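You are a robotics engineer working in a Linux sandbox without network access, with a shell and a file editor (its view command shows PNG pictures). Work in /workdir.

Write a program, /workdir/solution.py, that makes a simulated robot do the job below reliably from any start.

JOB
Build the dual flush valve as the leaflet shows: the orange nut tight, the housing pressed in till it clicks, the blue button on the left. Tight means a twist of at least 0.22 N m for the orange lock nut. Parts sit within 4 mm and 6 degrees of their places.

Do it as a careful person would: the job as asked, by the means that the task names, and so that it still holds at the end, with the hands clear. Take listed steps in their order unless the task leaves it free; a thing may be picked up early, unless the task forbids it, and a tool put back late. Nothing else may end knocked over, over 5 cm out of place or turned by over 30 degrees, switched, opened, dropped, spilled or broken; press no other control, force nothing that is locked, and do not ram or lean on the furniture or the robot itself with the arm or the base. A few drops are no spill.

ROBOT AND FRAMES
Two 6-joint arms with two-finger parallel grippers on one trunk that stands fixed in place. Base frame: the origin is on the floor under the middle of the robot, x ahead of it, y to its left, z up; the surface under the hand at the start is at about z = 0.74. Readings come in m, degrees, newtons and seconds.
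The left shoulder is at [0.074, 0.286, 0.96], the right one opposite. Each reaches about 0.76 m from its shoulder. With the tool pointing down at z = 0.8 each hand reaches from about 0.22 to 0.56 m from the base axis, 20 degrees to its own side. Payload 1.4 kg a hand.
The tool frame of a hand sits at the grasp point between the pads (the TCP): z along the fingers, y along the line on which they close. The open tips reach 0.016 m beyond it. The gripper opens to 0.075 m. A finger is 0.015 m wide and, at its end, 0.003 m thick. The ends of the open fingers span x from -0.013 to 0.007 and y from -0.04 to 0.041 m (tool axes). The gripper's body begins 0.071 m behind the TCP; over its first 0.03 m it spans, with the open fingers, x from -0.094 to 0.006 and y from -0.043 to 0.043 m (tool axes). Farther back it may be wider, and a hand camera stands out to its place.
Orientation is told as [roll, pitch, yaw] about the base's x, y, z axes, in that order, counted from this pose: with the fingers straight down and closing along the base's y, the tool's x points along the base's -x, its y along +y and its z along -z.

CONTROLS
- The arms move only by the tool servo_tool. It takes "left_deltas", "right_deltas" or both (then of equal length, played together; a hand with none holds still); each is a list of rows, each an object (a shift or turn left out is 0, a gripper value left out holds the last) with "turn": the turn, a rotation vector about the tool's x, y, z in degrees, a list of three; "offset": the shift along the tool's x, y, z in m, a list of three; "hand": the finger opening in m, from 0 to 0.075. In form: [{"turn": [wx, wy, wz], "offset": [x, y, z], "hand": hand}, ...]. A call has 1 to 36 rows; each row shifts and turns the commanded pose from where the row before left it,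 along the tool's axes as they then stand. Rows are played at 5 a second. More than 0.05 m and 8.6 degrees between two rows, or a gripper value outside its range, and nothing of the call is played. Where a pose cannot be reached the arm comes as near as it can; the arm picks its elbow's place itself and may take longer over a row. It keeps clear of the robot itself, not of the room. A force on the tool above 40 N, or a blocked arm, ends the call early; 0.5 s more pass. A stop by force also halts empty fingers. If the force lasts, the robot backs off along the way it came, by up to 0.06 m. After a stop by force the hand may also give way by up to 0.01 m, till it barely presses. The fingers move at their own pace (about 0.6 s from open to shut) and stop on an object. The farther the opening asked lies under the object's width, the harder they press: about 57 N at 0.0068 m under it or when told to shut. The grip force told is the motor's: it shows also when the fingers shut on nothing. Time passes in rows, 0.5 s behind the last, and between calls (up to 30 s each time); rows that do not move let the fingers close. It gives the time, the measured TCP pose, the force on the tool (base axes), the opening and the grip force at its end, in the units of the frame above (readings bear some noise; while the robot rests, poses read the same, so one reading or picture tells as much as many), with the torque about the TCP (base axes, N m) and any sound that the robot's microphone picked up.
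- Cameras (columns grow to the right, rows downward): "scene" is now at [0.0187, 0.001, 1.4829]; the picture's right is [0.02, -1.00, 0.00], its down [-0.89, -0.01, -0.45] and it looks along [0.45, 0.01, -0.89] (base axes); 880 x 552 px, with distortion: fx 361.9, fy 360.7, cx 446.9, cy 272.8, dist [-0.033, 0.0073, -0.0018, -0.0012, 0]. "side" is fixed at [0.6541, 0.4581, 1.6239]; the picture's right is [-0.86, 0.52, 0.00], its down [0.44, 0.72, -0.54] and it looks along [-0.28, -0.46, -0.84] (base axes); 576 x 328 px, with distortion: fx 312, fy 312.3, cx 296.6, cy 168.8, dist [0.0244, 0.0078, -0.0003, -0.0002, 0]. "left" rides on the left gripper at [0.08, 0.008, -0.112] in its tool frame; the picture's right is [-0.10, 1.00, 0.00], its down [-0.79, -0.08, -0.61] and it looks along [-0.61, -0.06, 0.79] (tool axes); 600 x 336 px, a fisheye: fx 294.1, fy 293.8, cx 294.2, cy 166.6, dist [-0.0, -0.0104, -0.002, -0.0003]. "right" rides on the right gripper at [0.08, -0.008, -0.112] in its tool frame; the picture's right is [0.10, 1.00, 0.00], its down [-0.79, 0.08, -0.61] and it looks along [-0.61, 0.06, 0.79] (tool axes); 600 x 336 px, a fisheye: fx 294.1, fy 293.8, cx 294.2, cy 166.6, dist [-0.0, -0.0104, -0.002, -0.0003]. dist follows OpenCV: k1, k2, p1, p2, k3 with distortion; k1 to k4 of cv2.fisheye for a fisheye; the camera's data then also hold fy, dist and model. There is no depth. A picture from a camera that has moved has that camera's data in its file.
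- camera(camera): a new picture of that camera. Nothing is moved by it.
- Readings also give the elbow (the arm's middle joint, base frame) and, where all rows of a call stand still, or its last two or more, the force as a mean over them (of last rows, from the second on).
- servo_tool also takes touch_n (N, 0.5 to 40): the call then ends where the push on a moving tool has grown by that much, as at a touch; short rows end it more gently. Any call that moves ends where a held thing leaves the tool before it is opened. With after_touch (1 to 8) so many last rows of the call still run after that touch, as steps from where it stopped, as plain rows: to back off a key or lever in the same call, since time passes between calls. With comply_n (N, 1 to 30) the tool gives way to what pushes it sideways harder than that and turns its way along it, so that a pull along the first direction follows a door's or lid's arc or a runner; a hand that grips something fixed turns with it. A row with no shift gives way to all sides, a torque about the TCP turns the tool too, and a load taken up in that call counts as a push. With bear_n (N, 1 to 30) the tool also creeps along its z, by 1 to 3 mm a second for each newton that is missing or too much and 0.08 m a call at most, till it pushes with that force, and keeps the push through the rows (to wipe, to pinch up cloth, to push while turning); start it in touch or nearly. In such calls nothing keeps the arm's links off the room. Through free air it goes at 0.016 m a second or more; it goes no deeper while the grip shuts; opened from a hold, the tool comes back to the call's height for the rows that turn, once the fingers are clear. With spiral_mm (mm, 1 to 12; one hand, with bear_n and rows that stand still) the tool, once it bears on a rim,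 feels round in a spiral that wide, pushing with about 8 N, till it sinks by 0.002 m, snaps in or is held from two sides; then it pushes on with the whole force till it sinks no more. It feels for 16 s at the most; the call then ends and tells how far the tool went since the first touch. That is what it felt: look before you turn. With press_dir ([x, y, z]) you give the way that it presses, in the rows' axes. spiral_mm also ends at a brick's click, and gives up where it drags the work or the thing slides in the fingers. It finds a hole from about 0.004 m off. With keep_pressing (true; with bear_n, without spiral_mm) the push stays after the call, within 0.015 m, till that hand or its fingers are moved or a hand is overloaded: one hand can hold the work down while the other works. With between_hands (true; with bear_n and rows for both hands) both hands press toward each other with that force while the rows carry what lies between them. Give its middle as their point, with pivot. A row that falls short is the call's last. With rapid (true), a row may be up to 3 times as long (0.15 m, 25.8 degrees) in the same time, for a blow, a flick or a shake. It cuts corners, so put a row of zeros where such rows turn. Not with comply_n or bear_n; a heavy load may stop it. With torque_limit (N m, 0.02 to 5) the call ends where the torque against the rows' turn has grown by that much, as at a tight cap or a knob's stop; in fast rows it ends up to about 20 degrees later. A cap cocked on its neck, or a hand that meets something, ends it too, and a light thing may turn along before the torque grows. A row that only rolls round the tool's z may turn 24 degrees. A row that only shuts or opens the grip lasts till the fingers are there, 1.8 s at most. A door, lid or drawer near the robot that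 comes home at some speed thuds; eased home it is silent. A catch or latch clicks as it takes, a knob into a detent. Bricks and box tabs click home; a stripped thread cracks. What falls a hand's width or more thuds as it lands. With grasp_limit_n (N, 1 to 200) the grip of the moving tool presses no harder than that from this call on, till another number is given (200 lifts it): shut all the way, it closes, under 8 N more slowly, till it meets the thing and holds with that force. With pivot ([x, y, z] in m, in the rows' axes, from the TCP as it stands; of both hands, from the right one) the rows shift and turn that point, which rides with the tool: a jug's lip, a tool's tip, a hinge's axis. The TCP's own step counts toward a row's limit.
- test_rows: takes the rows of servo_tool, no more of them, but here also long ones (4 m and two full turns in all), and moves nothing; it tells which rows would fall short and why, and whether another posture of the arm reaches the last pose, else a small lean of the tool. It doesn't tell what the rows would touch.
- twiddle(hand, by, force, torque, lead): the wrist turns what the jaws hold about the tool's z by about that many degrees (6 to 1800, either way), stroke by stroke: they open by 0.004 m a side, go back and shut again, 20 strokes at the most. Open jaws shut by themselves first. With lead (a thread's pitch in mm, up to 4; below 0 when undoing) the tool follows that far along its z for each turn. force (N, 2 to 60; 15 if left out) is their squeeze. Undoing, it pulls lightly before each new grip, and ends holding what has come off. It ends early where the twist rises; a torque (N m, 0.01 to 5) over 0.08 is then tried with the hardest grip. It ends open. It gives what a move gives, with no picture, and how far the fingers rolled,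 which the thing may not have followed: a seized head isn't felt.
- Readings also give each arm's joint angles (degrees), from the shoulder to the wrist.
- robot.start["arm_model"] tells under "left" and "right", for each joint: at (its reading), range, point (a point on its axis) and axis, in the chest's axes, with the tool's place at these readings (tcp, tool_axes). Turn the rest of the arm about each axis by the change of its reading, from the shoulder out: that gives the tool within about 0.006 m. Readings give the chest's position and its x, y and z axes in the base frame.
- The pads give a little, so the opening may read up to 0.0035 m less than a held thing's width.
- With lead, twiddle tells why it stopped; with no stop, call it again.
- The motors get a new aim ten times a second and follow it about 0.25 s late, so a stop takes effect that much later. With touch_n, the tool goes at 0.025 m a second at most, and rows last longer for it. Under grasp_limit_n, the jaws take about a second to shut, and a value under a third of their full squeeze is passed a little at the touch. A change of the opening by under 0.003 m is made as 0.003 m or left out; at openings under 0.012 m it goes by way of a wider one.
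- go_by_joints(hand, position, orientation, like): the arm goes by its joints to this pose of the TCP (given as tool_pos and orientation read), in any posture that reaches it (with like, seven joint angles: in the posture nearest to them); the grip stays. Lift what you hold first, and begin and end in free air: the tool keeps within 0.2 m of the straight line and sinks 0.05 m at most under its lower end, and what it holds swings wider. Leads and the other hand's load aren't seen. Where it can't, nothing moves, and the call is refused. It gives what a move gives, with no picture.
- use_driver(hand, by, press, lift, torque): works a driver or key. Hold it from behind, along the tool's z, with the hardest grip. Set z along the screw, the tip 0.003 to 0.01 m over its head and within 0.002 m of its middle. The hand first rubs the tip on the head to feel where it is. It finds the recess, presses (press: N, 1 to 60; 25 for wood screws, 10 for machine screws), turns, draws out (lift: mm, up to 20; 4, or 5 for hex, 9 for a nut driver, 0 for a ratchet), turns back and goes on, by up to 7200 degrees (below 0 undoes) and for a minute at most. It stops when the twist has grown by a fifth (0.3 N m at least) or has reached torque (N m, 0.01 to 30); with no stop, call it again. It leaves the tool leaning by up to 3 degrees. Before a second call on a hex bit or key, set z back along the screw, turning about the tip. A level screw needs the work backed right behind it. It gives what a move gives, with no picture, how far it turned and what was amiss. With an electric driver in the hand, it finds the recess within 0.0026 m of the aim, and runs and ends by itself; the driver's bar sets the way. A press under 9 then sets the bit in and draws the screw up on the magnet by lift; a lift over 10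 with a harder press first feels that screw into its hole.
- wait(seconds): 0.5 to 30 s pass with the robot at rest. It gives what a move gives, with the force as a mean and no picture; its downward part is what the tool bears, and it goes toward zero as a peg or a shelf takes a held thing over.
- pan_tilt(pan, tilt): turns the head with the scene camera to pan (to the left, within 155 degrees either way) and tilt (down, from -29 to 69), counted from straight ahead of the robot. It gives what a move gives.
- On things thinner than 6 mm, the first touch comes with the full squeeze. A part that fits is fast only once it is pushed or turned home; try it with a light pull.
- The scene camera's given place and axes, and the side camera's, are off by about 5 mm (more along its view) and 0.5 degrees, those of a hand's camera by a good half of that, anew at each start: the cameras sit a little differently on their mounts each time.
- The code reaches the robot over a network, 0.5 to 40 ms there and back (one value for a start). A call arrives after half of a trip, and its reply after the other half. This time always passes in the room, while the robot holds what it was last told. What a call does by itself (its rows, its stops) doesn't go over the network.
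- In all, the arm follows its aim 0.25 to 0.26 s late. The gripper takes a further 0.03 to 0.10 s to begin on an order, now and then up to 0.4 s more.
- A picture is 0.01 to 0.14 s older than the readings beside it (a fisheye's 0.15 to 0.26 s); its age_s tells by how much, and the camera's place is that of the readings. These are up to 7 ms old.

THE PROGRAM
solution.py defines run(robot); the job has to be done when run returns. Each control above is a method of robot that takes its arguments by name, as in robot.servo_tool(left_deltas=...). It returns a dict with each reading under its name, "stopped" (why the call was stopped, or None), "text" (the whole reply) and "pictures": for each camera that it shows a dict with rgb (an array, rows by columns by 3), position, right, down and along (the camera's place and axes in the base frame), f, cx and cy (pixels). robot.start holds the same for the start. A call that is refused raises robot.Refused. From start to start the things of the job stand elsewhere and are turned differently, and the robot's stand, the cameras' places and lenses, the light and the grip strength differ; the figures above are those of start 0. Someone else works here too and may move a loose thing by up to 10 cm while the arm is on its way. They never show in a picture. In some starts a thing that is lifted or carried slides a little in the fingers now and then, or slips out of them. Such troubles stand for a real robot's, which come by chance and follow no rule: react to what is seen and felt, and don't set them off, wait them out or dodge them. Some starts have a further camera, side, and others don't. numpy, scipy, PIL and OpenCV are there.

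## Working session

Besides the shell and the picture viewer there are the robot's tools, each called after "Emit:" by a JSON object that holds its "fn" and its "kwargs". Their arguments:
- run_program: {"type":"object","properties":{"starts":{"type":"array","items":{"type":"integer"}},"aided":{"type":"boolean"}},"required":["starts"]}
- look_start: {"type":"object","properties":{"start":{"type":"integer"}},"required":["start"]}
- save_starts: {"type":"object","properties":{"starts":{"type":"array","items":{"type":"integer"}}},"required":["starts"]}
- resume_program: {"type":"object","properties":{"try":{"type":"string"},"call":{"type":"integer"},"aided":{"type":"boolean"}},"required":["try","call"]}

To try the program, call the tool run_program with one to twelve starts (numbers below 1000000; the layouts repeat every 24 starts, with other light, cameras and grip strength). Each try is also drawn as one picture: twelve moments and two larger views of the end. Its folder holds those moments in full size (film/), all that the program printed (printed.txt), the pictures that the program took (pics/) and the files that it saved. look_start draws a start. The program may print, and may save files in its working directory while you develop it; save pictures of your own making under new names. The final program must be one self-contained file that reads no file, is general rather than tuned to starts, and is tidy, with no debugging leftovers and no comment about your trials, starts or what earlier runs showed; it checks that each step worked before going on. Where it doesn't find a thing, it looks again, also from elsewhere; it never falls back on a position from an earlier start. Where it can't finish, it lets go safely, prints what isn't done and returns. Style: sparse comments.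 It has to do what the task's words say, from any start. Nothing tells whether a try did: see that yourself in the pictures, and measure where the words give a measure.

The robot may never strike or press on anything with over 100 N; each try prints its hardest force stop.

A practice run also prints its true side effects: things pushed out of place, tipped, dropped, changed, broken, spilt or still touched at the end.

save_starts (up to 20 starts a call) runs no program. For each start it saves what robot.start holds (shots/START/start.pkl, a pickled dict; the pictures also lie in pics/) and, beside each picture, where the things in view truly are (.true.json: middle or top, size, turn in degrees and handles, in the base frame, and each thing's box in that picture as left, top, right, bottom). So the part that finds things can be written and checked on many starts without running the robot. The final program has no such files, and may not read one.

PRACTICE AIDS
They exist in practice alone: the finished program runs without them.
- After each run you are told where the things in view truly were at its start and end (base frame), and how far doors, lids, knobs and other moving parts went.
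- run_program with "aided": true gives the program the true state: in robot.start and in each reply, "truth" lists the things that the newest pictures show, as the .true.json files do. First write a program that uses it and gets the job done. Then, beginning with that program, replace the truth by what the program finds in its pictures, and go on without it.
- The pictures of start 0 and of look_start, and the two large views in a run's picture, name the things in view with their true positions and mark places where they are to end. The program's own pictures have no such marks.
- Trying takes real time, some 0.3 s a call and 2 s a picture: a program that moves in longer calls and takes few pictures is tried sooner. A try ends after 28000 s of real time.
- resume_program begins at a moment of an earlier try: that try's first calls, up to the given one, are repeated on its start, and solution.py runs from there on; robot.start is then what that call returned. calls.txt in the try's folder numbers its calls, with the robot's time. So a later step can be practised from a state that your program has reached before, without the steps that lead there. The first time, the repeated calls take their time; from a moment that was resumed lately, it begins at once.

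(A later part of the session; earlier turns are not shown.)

```bash
cd /workdir; cat src/j_run.py src/h_eyes.py
```

```text
# ---------------------------------------------------------------- the job

NUT_WIDTH, PITCH, NUT_HOME, SWING = 57.4 * MM, 2 * MM, 23.9 * MM, 18 * MM
TIGHT, ENOUGH = 0.42, 0.3
TWIST_PER_TURN = 0.04 / DEG
MOST_SETBACKS = 45


class Job(Fitter):
    setbacks = 0

    def sweep(self, nut):
        """Arm, tilt and the first and last azimuth of the longest stroke with which the nut can be turned."""
        plans, azimuths = [], np.radians(np.arange(150, -151, -10))
        for arm, tilt in product(self.arms, np.radians([40, 46, 52])):
            space, run = Space(self.scene, arm, False, {nut: None}), []
            for azimuth in azimuths:
                q = arm.solve(nut_hold(nut, azimuth, tilt), 2)
                free = q is not None and awkward(q) < 1.2 and min(space.clearance(q, w, False) for w in (NUT_WIDTH, OPEN)) > 1.5 * MM
                run = (run + [(azimuth, awkward(q))])[-13:] if free else []
                if len(run) > 3:
                    plans.append((np.mean(run, axis=0)[1] - 0.2 * len(run), arm, tilt, run[0][0], azimuth))
        if not plans:
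            raise Trouble("there is no room to turn it")
        return min(plans, key=lambda plan: plan[0])[1:]

    def swing(self, nut, arm, tilt, azimuth):
        """Takes the open fingers round to this azimuth, measures the nut's height and puts them on it."""
        arm.opening = OPEN
        if np.linalg.norm(arm.pose[:3, 3] - nut.pose[:3, 3]) < 45 * MM:
            arm.glide(raised(arm.pose, SWING), HERE, rest=1)
        else:
            self.go(arm, raised(nut_hold(nut, azimuth, tilt), arm.headroom(nut_hold(nut, azimuth, tilt), 100 * MM)))
            self.look([arm])
        arm.glide(raised(nut_hold(nut, azimuth, tilt), SWING) @ CONTACT, CONTACT)
        self.scene.loosen((0, 0), (0.3, 0.7))
        self.look([arm], {nut: spread(nut.pose, (0.2, 0.2, 1.0, 0, 0, 0), nut.pose[:3, 3])})
        arm.glide(nut_hold(nut, azimuth, tilt), HERE)
        arm.settle(nut_hold(nut, azimuth, tilt) @ CONTACT, CONTACT, within(2, 1.3, 3, 8), 4)

    def stroke(self, nut, arm, angle, squeeze, idle):
        """Turns the nut clockwise, near its end in small steps; gives the twists met beyond the idle ones."""
        arm.set_fingers(0, 8, grasp_limit_n=squeeze)
        if abs(arm.width - NUT_WIDTH) > 4 * MM:
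            raise Trouble("the fingers missed it")
        frame, turned, twists = inv(arm.pose) @ nut.pose, 0, [0]
        while turned < angle - DEG and not is_tight(twists):
            near = nut.level < NUT_HOME + 1.8 * MM or twists[-1] > 0.15
            step = np.clip((TIGHT - twists[-1]) / TWIST_PER_TURN + DEG, 3 * DEG, 10 * DEG) if near else angle / 2
            turned = min(turned + step, angle)
            arm.glide(nut.pose @ upright((0, 0, 0), -turned), frame, push=2 if squeeze > 12 else 1, rest=2)
            twists.append(arm.torque[2] - np.median(idle or arm.torque[2]))
            if twists[-1] < 0.12:
                idle.append(arm.torque[2])
        arm.relax()
        arm.set_fingers(OPEN, 5)
        nut.attach(self.scene.outlet, raised(nut.pose, -PITCH * turned / (2 * np.pi)))
        return twists

    def back_off(self, nut, arm, tilt, azimuth):
        """Turns a nut that binds a little way back."""
        self.swing(nut, arm, tilt, azimuth)
        arm.set_fingers(0, 8, grasp_limit_n=28)
        arm.glide(nut.pose @ upright((0, 0, 0), 35 * DEG), inv(arm.pose) @ nut.pose)
        arm.set_fingers(OPEN)

    def tighten(self, nut, _):
        arm, tilt, first, last = self.sweep(nut)
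        idle, levels = [], []
        for _ in range(int(20 * 120 * DEG / (first - last)) + 15):
            self.swing(nut, arm, tilt, first)
            levels.append(nut.level)
            slow = len(levels) > 4 and levels[-5] - levels[-1] < PITCH * (first - last) / np.pi
            twists = self.stroke(nut, arm, first - last, 28 if slow or nut.level < NUT_HOME + 1.8 * MM else 14, idle)
            if is_tight(twists) and nut.level < NUT_HOME + 2.5 * MM:
                arm.rise(110 * MM)
                print("The nut is tight: %.2f N m beyond the idle twist." % max(twists))
                return
            if is_tight(twists):
                self.back_off(nut, arm, tilt, last)
        raise Trouble("it does not get tight")

    def install(self, part, attempt):
        scene, allowed = self.scene, min(2.4 + 0.3 * attempt, 3.6) * MM
        for arm in self.arms:
            if arm.held not in (None, part):
                self.set_aside(arm.held)
        if part.parent not in self.arms:
            self.locate([part], part)
            if part.parent and scene.seated(part, allowed):
                return
            if part.parent and not scene.threaded(part):
                self.repair([guide for guide in part.guides if guide.wobbly], attempt > 0)
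            if not part.parent:
                raise Trouble("it was not found")
            self.fetch(part)
        self.insert(part)
        if not (part.joins or scene.seated(part, allowed)):
            raise Trouble("it is not in its place")

    def repair(self, parts, doubt, allowed=3.6 * MM):
        """Sets those of these parts again that have left their seats; gives whether there were any."""
        placed = [part for part in parts if part.parent]
        for part in self.inspect(placed) if doubt and placed else ():
            self.lose(part)
        amiss = [part for part in parts if not self.scene.seated(part, allowed)]
        for part in amiss:
            self.persist(self.install, part, 6)
        return bool(amiss)

    def recover(self, part, regrip):
        """Brings both hands into a clear state."""
        for arm in self.arms:
            if arm.held and arm.width < 5 * MM:
                self.lose(arm.held)
            if not arm.held:
                if arm.opening < 5 * MM:
                    arm.set_fingers(arm.width + TAKE_GAP)
                if arm.pose[2, 3] < BOARD_Z + 0.22:
                    arm.rise(70 * MM)
        if regrip and part.parent in self.arms:
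            if self.scene.threaded(part):
                self.release(part)
            else:
                self.set_aside(part)

    def persist(self, step, part, tries):
        for attempt in range(min(tries, MOST_SETBACKS - self.setbacks)):
            try:
                return step(part, attempt)
            except (Trouble, np.linalg.LinAlgError) as trouble:
                print("The %s: %s." % (part.name, trouble))
                self.setbacks += 1
                regrip = isinstance(trouble, Misfit) or attempt % 3 == 2 or attempt == tries - 1
            for _ in range(3):
                with suppress(Trouble):
                    self.recover(part, regrip)
                    break
        raise Trouble("the %s could not be finished" % part.name)

    def build(self, todo):
        nut = self.parts[5]
        for _ in range(3):
            with suppress(Trouble):
                self.calibrate()
                self.locate(self.parts)
                break
        for part in list(self.parts):
            self.persist(self.install, part, 9)
            if part is nut:
                self.persist(self.tighten, nut, 4)
            if part.joins:
                self.persist(self.install, part.joins, 9)
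            todo.remove(part.name)
        todo.append("last check of housing and buttons")
        if all(self.repair(self.parts[-3:], True, allowed * MM) for allowed in (2.4, 2.8, 3.2, 3.6)):
            raise Trouble("the upper parts do not stay in place")
        todo.pop()

    def withdraw(self):
        """Puts down what is still held and takes the hands away."""
        for arm in self.arms + self.arms:
            with suppress(Trouble):
                if arm.held:
                    self.recover(arm.held, True)
                self.park(arm)


def nut_hold(nut, azimuth, tilt):
    """The tool's pose on the nut's rim, with the fingertips above the sockets."""
    return pose((*nut.pose[:2, 3], BOARD_Z + max(nut.level + 16 * MM, 46.5 * MM)), attitude(azimuth, tilt)) @ inv(CONTACT)


def is_tight(twists):
    return twists[-1] >= TIGHT or (len(twists) > 4 and min(twists[-4:]) > ENOUGH)


def run(robot):
    job = Job(robot)
    todo = [part.name for part in job.parts]
    try:
        job.build(todo)
        print("The valve is built.")
    except Trouble as trouble:
        print("Stopped: %s. Not done: %s." % (trouble, ", ".join(todo)))
    job.withdraw()
# ---------------------------------------------------------------- looking around

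# Where each arm looks, from the outlet and toward its own side, and from which azimuth.
SURVEY = (((0, 0), -45), ((-0.14, 0.22), 0), ((-0.02, 0.25), 15), ((0.1, 0.22), 0), ((-0.1, 0.36), 0), ((-0.02, 0.12), -75))
WIDER = (((-0.18, 0.04), -40), ((0.07, 0.06), -25), ((0.02, 0.42), 30), ((-0.12, 0.1), -100))
SURE, FAINT = 0.3, 0.15
BEHIND = 133 * MM


class Eyes:
    """Moves the arms through free space and keeps the scene up to date."""

    def __init__(self, robot):
        self.scene = Scene(robot)
        self.arms, self.parts = self.scene.arms, self.scene.parts
        self.lost, self.surveys = set(self.arms), 0

    def go(self, arm, tool):
        q = arm.solve(tool, 0.2)
        if q is None:
            raise Misfit("the %s arm does not reach" % arm.hand)
        self.park(arm.other)
        for margin in (TRAVEL_GAP, TRAVEL_GAP / 2):
            path = Space(self.scene, arm).route(q, margin)
            if path is not None:
                return arm.follow(path)
        raise Trouble("no free way for the %s arm" % arm.hand)

    def park(self, arm):
        home = arm.solve(pose((0.30, 0.36 * SIDE[arm.hand], 1.02), attitude(0, 45 * DEG)))
        path = Space(self.scene, arm).route(home) if np.abs(home - arm.q).max() > 5 * DEG else None
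        if path is not None:
            arm.follow(path)

    def calibrate(self):
        for arm in self.arms + self.arms:
            self.park(arm)
        for arm in self.arms:
            shots = []
            for opening in (0.04, OPEN):
                arm.set_fingers(opening)
                shots.append(self.scene.shoot(arm))
            self.scene.fit_mount(arm, shots)

    def shoot(self, arms):
        pictures = [self.scene.shoot(arm) for arm in arms]
        self.scene.age()
        for picture in pictures:
            if picture.arm in self.lost and self.scene.sight(picture):
                self.lost.remove(picture.arm)
        return [prepare(picture) for picture in pictures if picture.arm not in self.lost]

    def digest(self, pictures, free, doubted=()):
        """Takes in the pictures; gives those of the free parts that are not about where they were thought to be."""
        scene = self.scene
        fit = scene.fit(pictures, free)
        agreements = [scene.agreement(fit, picture) for picture in pictures]
        if any([scene.mend(*pair) for pair in zip(pictures, agreements) if pair[1] < SOUND]):
            fit = scene.fit(pictures, free)
        for part in free:
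            so_far = trust(fit, part)
            if so_far < (0.55 if part in doubted else 0.27) and self.reconsider(part, pictures, free[part], so_far):
                fit = scene.fit(pictures, free)
        missing = [part for part in free if trust(fit, part) < FAINT]
        if missing:
            fit = scene.fit(pictures, {part: free[part] for part in free if part not in missing})
        scene.accept(fit)
        return missing

    def reconsider(self, part, pictures, sizes, so_far):
        """Searches more widely for the part, and moves it if it shows clearly better elsewhere."""
        def attempt(sizes, tries):
            fit = scene.fit(pictures, {part: sizes}, tries)
            tipped = np.linalg.norm((fit.poses[part] - before)[:3, 2])
            unlikely = 0.04 * (lean_of(fit.poses[part]) > 2 * DEG) if perched else min(tipped, 0.8) / (10 if len(pictures) < 2 else 40)
            results.append((trust(fit, part) - unlikely, fit))

        scene, kept, before, results = self.scene, part.local, part.pose, []
        perched = part.wobbly and part.parent is scene.outlet
        attempt(16 * seated_spread(part, 0.1 * bool(part.span)) if perched else 4 * sizes, 250)
        if perched and scene.misplaced(part) > MM:
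            part.attach(scene.outlet, scene.home(part))
            attempt(seated_spread(part), 30)
        if part.parent in self.arms and max(so_far, results[0][0]) < 0.45:
            for angle in np.radians([-12, 12, -25, 25, -38, 38, -52, 52, -68, 68]):
                part.local = CONTACT @ pose(r=rot((0, angle, 0))) @ inv(CONTACT) @ kept
                attempt(spread(part.parent.pose @ CONTACT, (3, 0.5, 3, 1.5, 6, 1.5), part.pose[:3, 3]), 50)
        part.local, (best, fit) = kept, max(results, key=lambda result: result[0])
        if best > max(so_far + 0.06, 0.22):
            part.follow(fit)
        return part.local is not kept

    def look(self, arms, free=None, doubted=()):
        return self.digest(self.shoot(arms), free or {}, doubted)

    def on_seats(self, parts):
        """Spreads for seated parts. Wobbly ones that are about upright have come to rest on their seats."""
        for part in parts:
            if part.wobbly and self.scene.seated(part, 2.5 * MM):
                part.attach(self.scene.outlet, self.scene.home(part))
        return {part: seated_spread(part) for part in parts}

    def aim_camera(self, arm, target, azimuth, distances=(0.36, 0.4), slopes=(15, 25, 35, 45)):
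        def cost(eye, way):
            return 4 * (way - azimuth) ** 2 + 3 * np.linalg.norm(eye - target) + 4 * abs(np.linalg.norm((eye - target)[:2]) - 0.2)

        arm.opening = OPEN
        space = Space(self.scene, arm)
        paths = map(space.route, islice(viewpoint(space, target, distances, slopes, cost), 6))
        path = next((path for path in paths if path is not None), None)
        return path is not None and arm.follow(path)

    def view(self, arm, target, azimuth):
        pictures = self.shoot([arm]) if self.aim_camera(arm, target, azimuth) else []
        if pictures:
            self.digest(pictures, {})
        return pictures

    def inspect(self, parts):
        """Looks at seated parts from both sides; gives those that are not there."""
        target = np.mean([apply(part.pose, part.shape.middle) for part in parts], axis=0)
        for arm in self.arms:
            self.park(arm)
        arms = [arm for arm in self.arms if self.aim_camera(arm, target, -45 * DEG * SIDE[arm.hand], (0.25, 0.3), (45, 55, 65))]
        if not arms:
            raise Trouble("it cannot be looked at")
        return self.look(arms, self.on_seats(parts), parts)

    def survey(self):
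        """Pictures of the whole board, from other places each time."""
        pictures, turn = [], (0, 25, -25)[self.surveys % 3]
        self.scene.blind = True
        try:
            for arm in self.arms:
                side = SIDE[arm.hand]
                self.park(arm.other)
                for (x, y), azimuth in SURVEY + WIDER * (self.surveys > 0):
                    pictures += self.view(arm, apply(self.scene.board.pose, (x, y * side, 0)), (azimuth + turn) * side * DEG)
            self.park(self.arms[1])
        finally:
            self.scene.blind, self.surveys = False, self.surveys + 1
        if self.lost:
            raise Trouble("the outlet was not found")
        return pictures

    def known(self, but, pictures):
        """Shapes and places, in the board's frame, of the other things; masks their edges in the pictures."""
        back = inv(self.scene.board.pose)
        things = [self.scene.board, self.scene.outlet] + [p for p in self.parts if p.parent and p.parent not in self.arms]
        known = [(thing.shape, back @ thing.pose) for thing in things if thing is not but] + [(TRUNK, back), (LEAFLET_FOOT, HERE)]
        for picture in pictures:
            mask_known(picture, known)
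        return known

    def find(self, part, pictures, wanted):
        """Looks for the part where it is likeliest first; if it is wanted, also on its guides."""
        def note(results, odds=1.0, parent=self.scene.board):
            for score, place in results:
                middle = apply(place, part.shape.middle)
                doubts = sum(np.linalg.norm(middle - spot) < 20 * MM for spot in part.barren) + 1.5 * (middle[0] > BEHIND)
                finds.append((score * odds * 0.7 ** doubts, parent, place))

        def sure():
            return max(find[0] for find in finds) > SURE and not part.fell

        scene, known, finds = self.scene, self.known(part, pictures), [(FAINT, None, HERE)]
        places = [pose(np.r_[at, 0] * MM) for at in HOLDERS if "leg" in part.name]
        note((refine(part, place, pictures, known) for place in places if not overlaps(part.shape, place, known)), 1.4)
        for rest in [np.eye(3)] + part.rests:
            if not sure():
                note(search(part, pictures, known, rest), 1.0 if part.fell or rest[2, 2] == 1 else 0.8)
        if wanted and not sure() and all(guide.parent for guide in part.guides):
            places = [scene.course(part, height) for height in np.arange(part.bottom, part.entry + 5 * MM, 6 * MM)]
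            note((refine(part, inv(scene.board.pose) @ place, pictures, known, False) for place in places), 1.0, scene.base(part))
        _, parent, place = max(finds, key=lambda find: find[0])
        if parent:
            part.attach(parent, scene.board.pose @ (level(part.shape, place) if parent is scene.board else place))

    def identify(self, pictures, wanted):
        """Checks the loose parts and looks for those whose place is not known."""
        for part in self.parts:
            if part.parent is self.scene.board and refine(part, part.local, pictures, self.known(part, pictures))[0] < SURE:
                part.parent = None
        for part in sorted(self.parts, key=lambda part: (part.tint in ("pale", "grey"), -part.height)):
            if not part.parent:
                self.find(part, pictures, part is wanted)

    def locate(self, parts, wanted=None):
        for _ in range(3):
            if not all(part.parent for part in parts):
                self.identify(self.survey(), wanted)


def level(shape, place):
    """The place made exactly upright and put on the ground, if it nearly is so."""
    if lean_of(place) > 5.5 * DEG:
        return place
    return upright((*place[:2, 3], ground(apply(place, shape.middle))), yaw_of(place))


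def lying_spread(part, shift):
    on_ground = lean_of(part.local) < 0.1 * DEG and part.level < 1 * MM
    sizes = (shift, shift, 0.5, 0, 0, 4) if on_ground else (shift, shift, 0.7 * shift, 3, 3, 3)
    return spread(upright(apply(part.pose, part.shape.middle)), sizes, part.pose[:3, 3])


def held_spread(part):
    turns = (0.6, 0.7, 0.6) if part.squeeze > 40 else (1.5, 4, 1.5)
    return spread(part.parent.pose @ CONTACT, (2, 0.5, 2, *turns), part.pose[:3, 3])


def seated_spread(part, height=0.1):
    shift, lean = part.sway
    return spread(part.pose, (shift, shift, height, lean, lean, 2 * lean), part.pose[:3, 3])
```

```bash
cd /workdir; cat src/g_plan.py src/d_arm.py
```

```text
# ---------------------------------------------------------------- free space

TABLE = Shape().box(1500, 1500, 600, TABLE_Z / MM)
TRUNK = Shape().box(300, 600, 600, 890, (-123, 0)).tube(40, 800, 1500, 0, (0, 0))
SHOULDERS = Shape().tube(70, 860, 1010, 0, (60, 300)).tube(70, 860, 1010, 0, (60, -300))
WALLS = Shape().box(900, 100, -200, 900, (0, 692)).box(900, 100, -200, 900, (0, -730))
LEAFLET, LEAFLET_FOOT = Shape().box(4, 330, 0, 330), Shape().box(60, 300, -20, 60, (228, 0))
UNSEEN = Shape().box(220, 500, 0, 140)
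RAISE = np.array([0, -1.0, 0, 1.0, 0, 0])
TRAVEL_GAP = 22 * MM


class Space:
    """The obstacles that one arm has to mind, as they stand now."""

    def __init__(self, scene, arm, other=True, moved=None):
        self.arm = arm
        places = {part: part.pose for part in scene.parts if part.parent and part.parent not in scene.arms}
        places.update(moved or {})
        self.solids = [(thing.shape, thing.pose) for thing in (scene.board, scene.outlet)]
        self.solids += [(part.shape, place) for part, place in places.items() if place is not None]
        self.solids += [(TABLE, HERE), (TRUNK, HERE), (WALLS, scene.board.pose)]
        self.solids += [(LEAFLET, scene.board.pose @ pose((0.158, 0, -0.009), rot((0, 32 * DEG, 0))))]
        if scene.blind:
            self.solids.append((UNSEEN, scene.board.pose))
        self.solids = [(shape, inv(place), apply(place, shape.middle)) for shape, place in self.solids]
        self.rival = self.outline(arm.other, arm.other.q, arm.other.width) if other else None

    @staticmethod
    def outline(arm, q, width):
        balls = arm.balls(q, width)
        if arm.held:
            skin = apply(arm.true(q) @ arm.held.local, arm.held.shape.skin)
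            balls = np.vstack([np.c_[skin, np.zeros(len(skin))], balls])
        return balls

    def clearance(self, q, width, loaded=True, enough=30 * MM):
        balls = self.outline(self.arm, q, width) if loaded else self.arm.balls(q, width)
        points, radii = balls[:, :3], balls[:, 3]
        least = min(enough, (SHOULDERS.distance(points[:-LINKS]) - radii[:-LINKS]).min())
        for shape, back, middle in self.solids:
            near = np.linalg.norm(points - middle, axis=1) - radii < shape.radius + least
            if near.any():
                least = min(least, (shape.distance(apply(back, points[near])) - radii[near]).min())
        if self.rival is not None:
            apart = cdist(points[::-2], self.rival[::-2, :3]) - radii[::-2, None] - self.rival[::-2, 3]
            least = min(least, apart.min() - 25 * MM)
        return least

    def climbs(self, q):
        """Lists of readings that lead up from q, the shortest first."""
        tool = self.arm.true(q)
        top = self.arm.solve(raised(tool, self.arm.headroom(tool, 70 * MM)), 0)
        ways = [[q, q + angle * RAISE] for angle in np.radians([0, 6, 14, 24, 34])]
        return ways + [[q, top, top + angle * RAISE] for angle in np.radians([0, 10, 24]) if top is not None]

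    def route(self, goal, margin=TRAVEL_GAP):
        """A path of readings to goal that rises as far as it takes to keep clear, or None."""
        arm = self.arm
        ends = [(arm.true(q)[:2, 3], self.clearance(q, arm.width)) for q in (arm.q, goal)]
        pairs = product(enumerate(self.climbs(arm.q)), enumerate(self.climbs(goal)))
        for (_, up), (_, down) in sorted(pairs, key=lambda pair: pair[0][0] + pair[1][0]):
            corners = np.clip(up + down[::-1], *(LIMITS.T + [[2 * DEG], [-2 * DEG]]))
            path = np.vstack([between(p, q) for p, q in zip(corners, corners[1:])])
            for q in path[np.argsort(np.arange(len(path)) % 5, kind="stable")]:
                here = arm.true(q)[:2, 3]
                need = min(margin, *(free + 0.2 * np.linalg.norm(here - end) - 3 * MM for end, free in ends))
                if self.clearance(q, arm.width) < need:
                    break
            else:
                return path
        return None


def between(a, b):
    """Readings from a to b, one for each row."""
    size = np.max(np.abs(b - a) / np.radians([4, 3.5, 4, 6, 7, 10]))
    return a + (b - a) * eased(int(1.4 * size + 1.5) if size > 0.02 else 0)[:, None]


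def awkward(q):
    """How far a posture is from a comfortable one."""
    slack = np.minimum(q - LIMITS[:, 0], LIMITS[:, 1] - q) / np.radians([20, 20, 35, 14, 35, 25])
    return 3 * np.sum(np.maximum(1 - slack, 0) ** 2) + 0.25 * (q[4] - np.pi / 2) ** 2 + 0.15 * q[5] ** 2


def viewpoint(space, target, distances, slopes, cost, ray=20 * DEG):
    """Readings that put target in the camera's clear view; cost(eye, azimuth) ranks them."""
    arm, options = space.arm, []
    for distance, slope, azimuth in product(distances, np.radians(slopes), np.radians(np.arange(-150, 151, 15))):
        eye = target - distance * (heading(azimuth) * np.sin(slope) - UP * np.cos(slope))
        turn = attitude(azimuth, slope - ray)
        q = arm.solve(pose(eye - turn @ arm.mount[:3, 3], turn), 2)
        if q is not None:
            options.append((awkward(q) + cost(eye, azimuth), q))
    for _, q in sorted(options, key=lambda option: option[0]):
        if space.clearance(q, OPEN) > TRAVEL_GAP:
            yield q


# ---------------------------------------------------------------- grasps

CONTACT = pose(np.array([-1, 0, 10]) * MM)
TAKE_GAP, GIVE_GAP = 14 * MM, 7 * MM
HOVER = 35 * MM
TILTS = [-30, -15, 0, 10, 20, 30, 40, 50, 60, 75]
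ODD_TILTS = [-38, *range(-45, -180, -15), *range(90, 181, 15)]


def fits(space, tool, width, opening, lift, spare=1.6):
    """A cost for holding something of this width with the tool there, or None if there is no room."""
    arm = space.arm
    q, above, over = (arm.solve(raised(tool, height), spare) for height in (0, 10 * MM, lift))
    if q is None or above is None or over is None:
        return None
    near = min(space.clearance(q, w, False, 3 * MM) for w in (width, opening))
    if near < (spare - 1.2) * 2 * MM:
        return None
    room = space.clearance(above, opening, False, 10 * MM)
    return None if room < 1.5 * spare * MM else 3 * (1 - room / (10 * MM)) ** 2 + (1 - near / (3 * MM)) ** 2


def ranked(arm, tools, tried=()):
    """Cost and pose of the tool poses that the arm reaches, the comfortable and untried ones first."""
    options = []
    for tool in tools:
        q = arm.solve(tool, 0.5) if tool[2, 2] < 0.1 else None
        if q is not None:
            repeats = sum(other is arm and np.linalg.norm(gap(tool, old)[3:]) < 22 * DEG for other, old in tried)
            options.append((awkward(q) + repeats ** 2, tool))
    return sorted(options, key=lambda option: option[0])


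def best_fit(space, options, *sizes):
    best = (np.inf, None)
    for cost, tool in options:
        if cost < best[0]:
            extra = fits(space, tool, *sizes)
            if extra is not None and cost + extra < best[0]:
                best = (cost + extra, tool)
    return best


@lru_cache(None)
def holds_on(part, loose, odd):
    """Cost, width and tool poses in the part's frame, for each way to hold it that its symmetry repeats."""
    ways, rows = [], part.grips + [part.low] * bool(odd and part.low)
    rolls = np.radians([0, -5, 5] if loose and part.symmetry != ROUND else [0])
    for (rank, (height, width, azimuths)), tilt, roll in product(enumerate(rows), np.radians(TILTS + ODD_TILTS * odd), rolls):
        height += 0.5 * width * abs(roll) + 6 * abs(np.sin(tilt)) * (part.soft and not odd)
        for back in (0, 4) if loose and abs(np.sin(tilt)) > 0.6 else (0,):
            holds = [pose((UP * height - heading(a) * np.sign(tilt) * back) * MM, rot(heading(a) * roll) @ attitude(a, tilt))
                     @ inv(CONTACT) for a in np.radians(azimuths)]
            cost = (0.5 + 1.5 * odd) * (tilt - 15 * DEG) ** 2 + 25 * abs(roll) + 0.7 * rank + 0.5 * back
            ways += [(cost, width * MM, group) for group in ([holds] if part.symmetry > 2 else [[hold] for hold in holds])
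                     if gripper_solid(round(width) + 4).distance(apply(inv(group[0]), part.shape.skin)).min() > 0]
    return ways


def plan_grasp(scene, part, goals, lift, spare, odd=False):
    """Arm, tool pose and width of the best grasp with which the part can also be set down at a goal, or None."""
    plans, top = [], apply(part.pose, part.shape.skin)[:, 2].max()
    goals = [spin for goal in goals for spin in part.spins(goal)]
    for arm in scene.arms:
        space = Space(scene, arm, False, {part: None})
        for base, width, holds in holds_on(part, spare < 1.5, odd):
            takes = ranked(arm, part.pose @ np.array(holds), part.tried)
            gives = takes and goals and ranked(arm, np.array(goals) @ holds[0])
            if gives:
                plans.append((base + takes[0][0] + gives[0][0], base, space, takes, gives, width))
    best = (np.inf, None)
    for least, base, space, takes, gives, width in sorted(plans, key=lambda plan: plan[0]):
        if least < best[0]:
            over = max(50 * MM, top - takes[0][1][2, 3] + 35 * MM)
            take, tool = best_fit(space, takes, width, min(width + TAKE_GAP, OPEN), over, spare)
            cost = base + take + (best_fit(space, gives, width, width + GIVE_GAP, lift, spare)[0] if take < best[0] else 0)
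            if cost < best[0]:
                best = (cost, (space.arm, tool, width))
    return best[1]


def plan_setting(scene, part, spare=1.6):
    """The best grasp with which the part can be taken from where it is to its seat, or None."""
    goal = raised(scene.outlet.pose @ part.seat, part.drop)
    return plan_grasp(scene, part, [goal], part.entry - part.bottom - part.drop + HOVER, spare)


def plan_hold(space, part, place, lift):
    """The best tool pose that puts the held part at this place, turned as its symmetry allows, or None."""
    arm = space.arm
    options = ranked(arm, [spin @ inv(part.local) for spin in part.spins(place)])
    return best_fit(space, options, arm.width, min(arm.width + GIVE_GAP, OPEN), lift, 0.6)[1]


def free_spots(scene, part):
    """Points on the board with room for the part, those before the outlet first."""
    spots = apply(scene.board.pose, np.array(list(product(range(-130, 71, 40), range(-320, 321, 40), [0]))) * MM)
    things = [scene.outlet] + [other for other in scene.parts if other.parent and other is not part]
    skins = [apply(thing.pose, thing.shape.skin) for thing in things] + [apply(scene.board.pose, np.c_[PEGS + HOLDERS, [0] * 4] * MM)]
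    room = cdist(spots[:, :2], np.vstack(skins)[:, :2]).min(1)
    spots = spots[room > np.hypot(*part.shape.skin[:, :2].T).max() + 35 * MM]
    return sorted(spots, key=lambda spot: np.linalg.norm(spot[:2] - (0.36, scene.outlet.pose[1, 3] / 2)))


def berths(scene, part):
    """Places on the board from which the part can be taken to its seat: upright, and lying if it has fallen or would."""
    def handy(place):
        kept = part.parent, part.local
        part.attach(scene.board, place)
        plan = plan_setting(scene, part, 2.0 if lean_of(place) < DEG else 1.3)
        part.parent, part.local = kept
        return plan

    standing = [rot(UP * yaw) for yaw in np.arange(0, 2 * np.pi / part.symmetry - 0.01, 30 * DEG)]
    lying = [rot(UP * yaw) @ part.rests[0] for yaw in np.radians([0, 45, -45, 90, -90, 135, -135, 180])]
    for turns in [lying] if part.tippy else [standing, lying] if lean_of(part.pose) > 60 * DEG else [standing]:
        spots = free_spots(scene, part)[:20]
        yield from islice(filter(handy, (laid(part.shape.skin, turn, spot) for spot, turn in product(spots, turns))), 50)


def laid(points, turn, spot):
    """The pose with this turn at which the points rest on a spot."""
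    points = points @ turn.T
    return pose(spot - (*points[:, :2].mean(0), points[:, 2].min()), turn)
# ---------------------------------------------------------------- soft arms

LIMITS = np.radians([[-148, 173], [-88, 118], [14, 175], [-88, 88], [2, 178], [-118, 118]])
SPARE = np.radians([3, 3, 11, 3, 3, 3])
STIFFNESS = np.array([80.0, 80.0, 80.0, 10.0, 10.0, 10.0])
LAG = np.radians([0.25, 1.0, 0.65, 0.6, 0.6, 0.6])
SCATTER = np.radians([0.05, 0.18, 0.3, 0.12, 0.07, 0.08])
OPEN = 0.075
LINKS = 15

# An arm's error state: joint offsets, sag, nudges of its base and of its tool, and play in the joints.
ERRORS = 27
OFFSET, SAG, BASE, TIP, PLAY = slice(0, 6), slice(6, 9), slice(9, 15), slice(15, 21), slice(21, ERRORS)
PLAY_SPREAD = np.radians([0.15, 0.15, 0.15, 0.25, 0.25, 0.25])
ARM_SPREAD = np.r_[np.radians([0.7, 0.7, 0.8, 2.5, 2.2, 2.2, 1.5, 1.5, 1.5]),
                   np.repeat([2 * MM, 0.5 * DEG, 1 * MM, 0.3 * DEG], 3), PLAY_SPREAD]
TRIMMED_AT = np.radians([0, 15, 90, 75, 90, 0])


def pose_read(reply, hand):
    turn = Rotation.from_euler("xyz", reply[hand + "_orientation"], degrees=True).as_matrix()
    return pose(reply[hand + "_tool_pos"], turn @ DOWN)


def row_between(a, b):
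    step = inv(a) @ b
    return {"offset": step[:3, 3].round(4).tolist(), "turn": np.degrees(rotvec(step[:3, :3])).round(2).tolist()}


def eased(rows):
    """Shares of a way, one for each row, that start and end gently."""
    share = np.linspace(0, 1, rows + 1)[1:]
    return 0.4 * share + 0.3 * (1 - np.cos(np.pi * share))


class Arm:
    """Keeps the commanded joint angles, and a model of where the tool truly is at given readings."""

    def __init__(self, robot, hand, error):
        self.robot, self.hand, self.error = robot, hand, error
        self.other = self.parent = self.held = None
        self.clicked = False
        self.read(robot.start)
        self.aim = self.q_seen = self.q
        self.lags, self.bias = np.array([LAG, LAG]), np.zeros(6)
        self.ordered = pose_read(robot.start, hand)
        self.opening = OPEN
        self.told_mount = inv(pose_read(robot.start, hand)) @ Picture(robot.start["pictures"][hand]).told
        self.mount = self.told_mount

    def read(self, reply):
        self.q = inverse(self.hand, pose_read(reply, self.hand))
        if self.q is None:
            self.q = np.radians(np.delete(reply[self.hand + "_joint angles"], 2))
        self.width = reply[self.hand + "_grip_width"]
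        self.force = np.array(reply[self.hand + "_contact_force"])
        self.torque = np.array(reply[self.hand + "_wrist_torque"])
        self.clicked |= "heard: snap" in reply.get("text", "")

    def bend(self, q, error):
        pitch = np.cumsum(q[1:4])
        reach = np.array([0.264 * np.sin(pitch[0]), 0.252 * np.sin(pitch[1] - 0.24), 0.15 * np.sin(pitch[2])])
        sag = np.r_[0, error[SAG] * np.cumsum(reach[::-1])[::-1], 0, 0]
        return error[OFFSET] + sag + error[PLAY]

    def prior(self):
        """The errors' covariance. In one posture the offsets hardly move the tool from where it is read."""
        root = np.diag(ARM_SPREAD)
        bends = np.array([self.bend(TRIMMED_AT, error) for error in root[:BASE.start]])
        root[BASE][:3, :BASE.start] = -self.jacobian(np.zeros(3), TRIMMED_AT)[:3] @ bends.T
        return root @ root.T

    def base(self):
        shoulder = pose((0.06, 0.3 * SIDE[self.hand], 0.96))
        return nudge(shoulder, self.error[BASE]) @ inv(shoulder)

    def true(self, q):
        return self.base() @ forward(self.hand, q + self.bend(q, self.error)) @ nudge(HERE, self.error[TIP])

    def solve(self, tool, spare=1.0):
        """The readings at which the tool is truly at this pose with some travel to spare, or None."""
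        links = inverse(self.hand, inv(self.base()) @ tool @ inv(nudge(HERE, self.error[TIP])))
        if links is None:
            return None
        q = links - self.bend(links - self.bend(links, self.error), self.error)
        return q if np.all((q > LIMITS[:, 0] + spare * SPARE) & (q < LIMITS[:, 1] - spare * SPARE)) else None

    def headroom(self, tool, height):
        """How much of this height the tool can rise from that pose."""
        return next((h for h in np.arange(height, 0, -5 * MM) if self.solve(raised(tool, h)) is not None), 0)

    @property
    def pose(self):
        return self.true(self.q)

    def jacobian(self, point, q=None):
        tool, points, axes = linkage(self.hand, self.q if q is None else q)
        return np.hstack([np.cross(axes, apply(tool, point) - points), axes]).T

    def balls(self, q, width):
        """Rows of centre and radius that outline the gripper and the arm."""
        gripper = gripper_balls(round(width / MM))
        _, joints, axes = linkage(self.hand, q + self.bend(q, self.error))
        links = [np.linspace(joints[i], joints[i + 1], n)[1:] for i, n in ((1, 7), (2, 7), (3, 3))]
        links = apply(self.base(), np.vstack(links + [joints[4] + 0.04 * SIDE[self.hand] * axes[4]]))
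        return np.vstack([np.c_[apply(self.true(q), gripper[:, :3]), gripper[:, 3]], np.c_[links, [0.055] * LINKS]])

    def command(self, aims, rest=3, **options):
        aims = [np.clip(q, LIMITS[:, 0] + 0.3 * DEG, LIMITS[:, 1] - 0.3 * DEG) for q in aims]
        rows, last = [], self.aim
        for aim in aims:
            step = gap(forward(self.hand, aim), forward(self.hand, last))
            n = int(max(np.linalg.norm(step[:3]) / 0.04, np.linalg.norm(step[3:]) / (7 * DEG))) + 1
            for q in np.linspace(last, aim, n + 1)[1:]:
                rows.append(row_between(self.ordered, forward(self.hand, q)))
                self.ordered = self.ordered @ pose(rows[-1]["offset"], rot(np.radians(rows[-1]["turn"])))
            last = aim
        rows += [{}] * rest
        rows[0] = {**rows[0], "hand": self.opening}
        for i in range(0, len(rows), 36):
            try:
                reply = self.robot.servo_tool(**{self.hand + "_deltas": rows[i:i + 36]}, **options)
            except self.robot.Refused as refusal:
                self.reset()
                raise Trouble(str(refusal)) from refusal
            self.read(reply)
            self.other.read(reply)
            if reply["stopped"] or "out of reach" in reply["text"] or "leant on" in reply["text"]:
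                self.reset()
                raise Trouble("the %s arm was held up: %s" % (self.hand, reply["stopped"] or "no room"))
        self.aim = last
        return reply

    def reset(self):
        """Makes the present pose the commanded one."""
        self.aim, self.ordered, self.bias = self.q, forward(self.hand, self.q), np.zeros(6)
        angles = Rotation.from_matrix(self.ordered[:3, :3] @ DOWN).as_euler("xyz", degrees=True)
        try:
            self.read(self.robot.go_by_joints(hand=self.hand, position=self.ordered[:3, 3].tolist(), orientation=angles.tolist(),
                                              like=np.insert(np.degrees(self.q), 2, 0).tolist()))
        except self.robot.Refused as refusal:
            print("The %s arm keeps its last command: %s" % (self.hand, refusal))

    def lag(self, way):
        return np.where(way < 0, -self.lags[0], self.lags[1])

    def learn(self, moved):
        """Notes how far the joints that moved through free air trail their aims."""
        lead = self.aim - self.q
        for way, lags in zip((-1, 1), self.lags):
            seen = np.clip(way * lead, 0.5 * LAG, 2 * LAG)
            lags += 0.4 * (way * moved > 0.2 * DEG) * (seen - lags)

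    def follow(self, path, rest=4, bias=None, **options):
        """Goes through these readings, aiming ahead of each joint by its friction and, to press, by bias."""
        lead, last, aims = np.clip(self.aim - self.bias - self.q, -1.5 * LAG, 1.5 * LAG), self.q, []
        moved, pressing = np.zeros(6), bias is not None
        biases = np.linspace(self.bias, bias if pressing else np.zeros(6), len(path) + 1)[1:]
        for q, self.bias in zip(path, biases):
            moves = np.abs(q - last) > 0.15 * DEG
            lead = np.where(moves, self.lag(q - last), lead)
            moved = np.where(moves, q - last + moved * (moved * (q - last) > 0), moved)
            last = np.where(moves, q, last)
            aims.append(q + lead + self.bias)
        reply = self.command(aims, rest, **options)
        if not pressing:
            self.learn(moved * (np.abs(moved) > 0.8 * DEG))
        return reply

    def glide(self, goal, frame, step=10 * MM, push=None, **options):
        """Takes a frame that rides on the tool straight to goal, pressing down there with push newtons."""
        start = self.pose @ frame
        way = gap(goal, start)
        rows = int(max(np.linalg.norm(way[:3]) / step, np.linalg.norm(way[3:]) / (6 * DEG))) + 2
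        shares = eased(int(1.3 * rows)) if push is None else np.linspace(0, 1, rows + 1)[1:]
        path = [self.solve(nudge(start, way * share) @ inv(frame), 0) for share in shares]
        if any(q is None for q in path):
            raise Misfit("the way is out of reach")
        path = np.vstack([np.linspace(a, b, int(abs(b[2] - a[2]) / (2.2 * DEG)) + 2)[1:] for a, b in zip([self.q] + path, path)])
        bias = None if push is None else -push * self.jacobian(frame[:3, 3], path[-1])[2] / STIFFNESS
        return self.follow(path, bias=bias, **options)

    def rise(self, height):
        height = self.headroom(self.pose, height)
        if height:
            self.glide(raised(self.pose, height), HERE)

    def relax(self):
        self.bias = np.zeros(6)
        self.command(np.linspace(self.aim, self.q, 4)[1:])

    def trim(self, goal, frame, weights):
        """One small step that brings the frame riding on the tool nearer to goal, by as few joints as will do."""
        miss = weights @ gap(goal, self.pose @ frame)
        slopes = weights @ self.jacobian(frame[:3, 3])
        before, lead, best = self.q, self.aim - self.q, (np.inf, None)
        for code in range(1, 64):
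            use = (code >> np.arange(6) & 1) > 0
            step = np.zeros(6)
            part = slopes[:, use]
            step[use] = np.linalg.solve(part.T @ part + np.eye(use.sum()) / (3 * DEG) ** 2, part.T @ miss)
            slack = np.clip(1 - lead / self.lag(step), 0, 1)
            noise = use * SCATTER * (1 + 0.5 * slack) * np.linalg.norm(slopes, axis=0)
            best = min(best, (np.sum((miss - slopes @ step) ** 2) + np.sum(noise ** 2), code, step))
        step = best[2]
        lag = self.lag(step)
        self.command([np.where(step != 0, self.q + step + lag * np.maximum(lead / lag + 0.05, 0.9), self.aim)])
        self.learn(self.q - before)

    def settle(self, goal, frame, weights, tries=6):
        for _ in range(tries):
            if self.miss(goal, frame, weights) < 1:
                return
            self.trim(goal, frame, weights)

    def miss(self, goal, frame, weights):
        miss = weights @ gap(goal, self.pose @ frame)
        return max(np.hypot(*miss[:2]), abs(miss[2]), np.hypot(*miss[3:5]), abs(miss[5]))

    def set_fingers(self, opening, rest=6, **options):
        self.opening = float(np.clip(opening, 0, OPEN))
        return self.command([self.aim], rest, **options)


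def within(sideways, height, lean, yaw):
    """Weights for misses of a pose, from what is allowed in mm and degrees."""
    return np.diag(1 / np.array([sideways * MM, sideways * MM, height * MM, lean * DEG, lean * DEG, yaw * DEG]))
```

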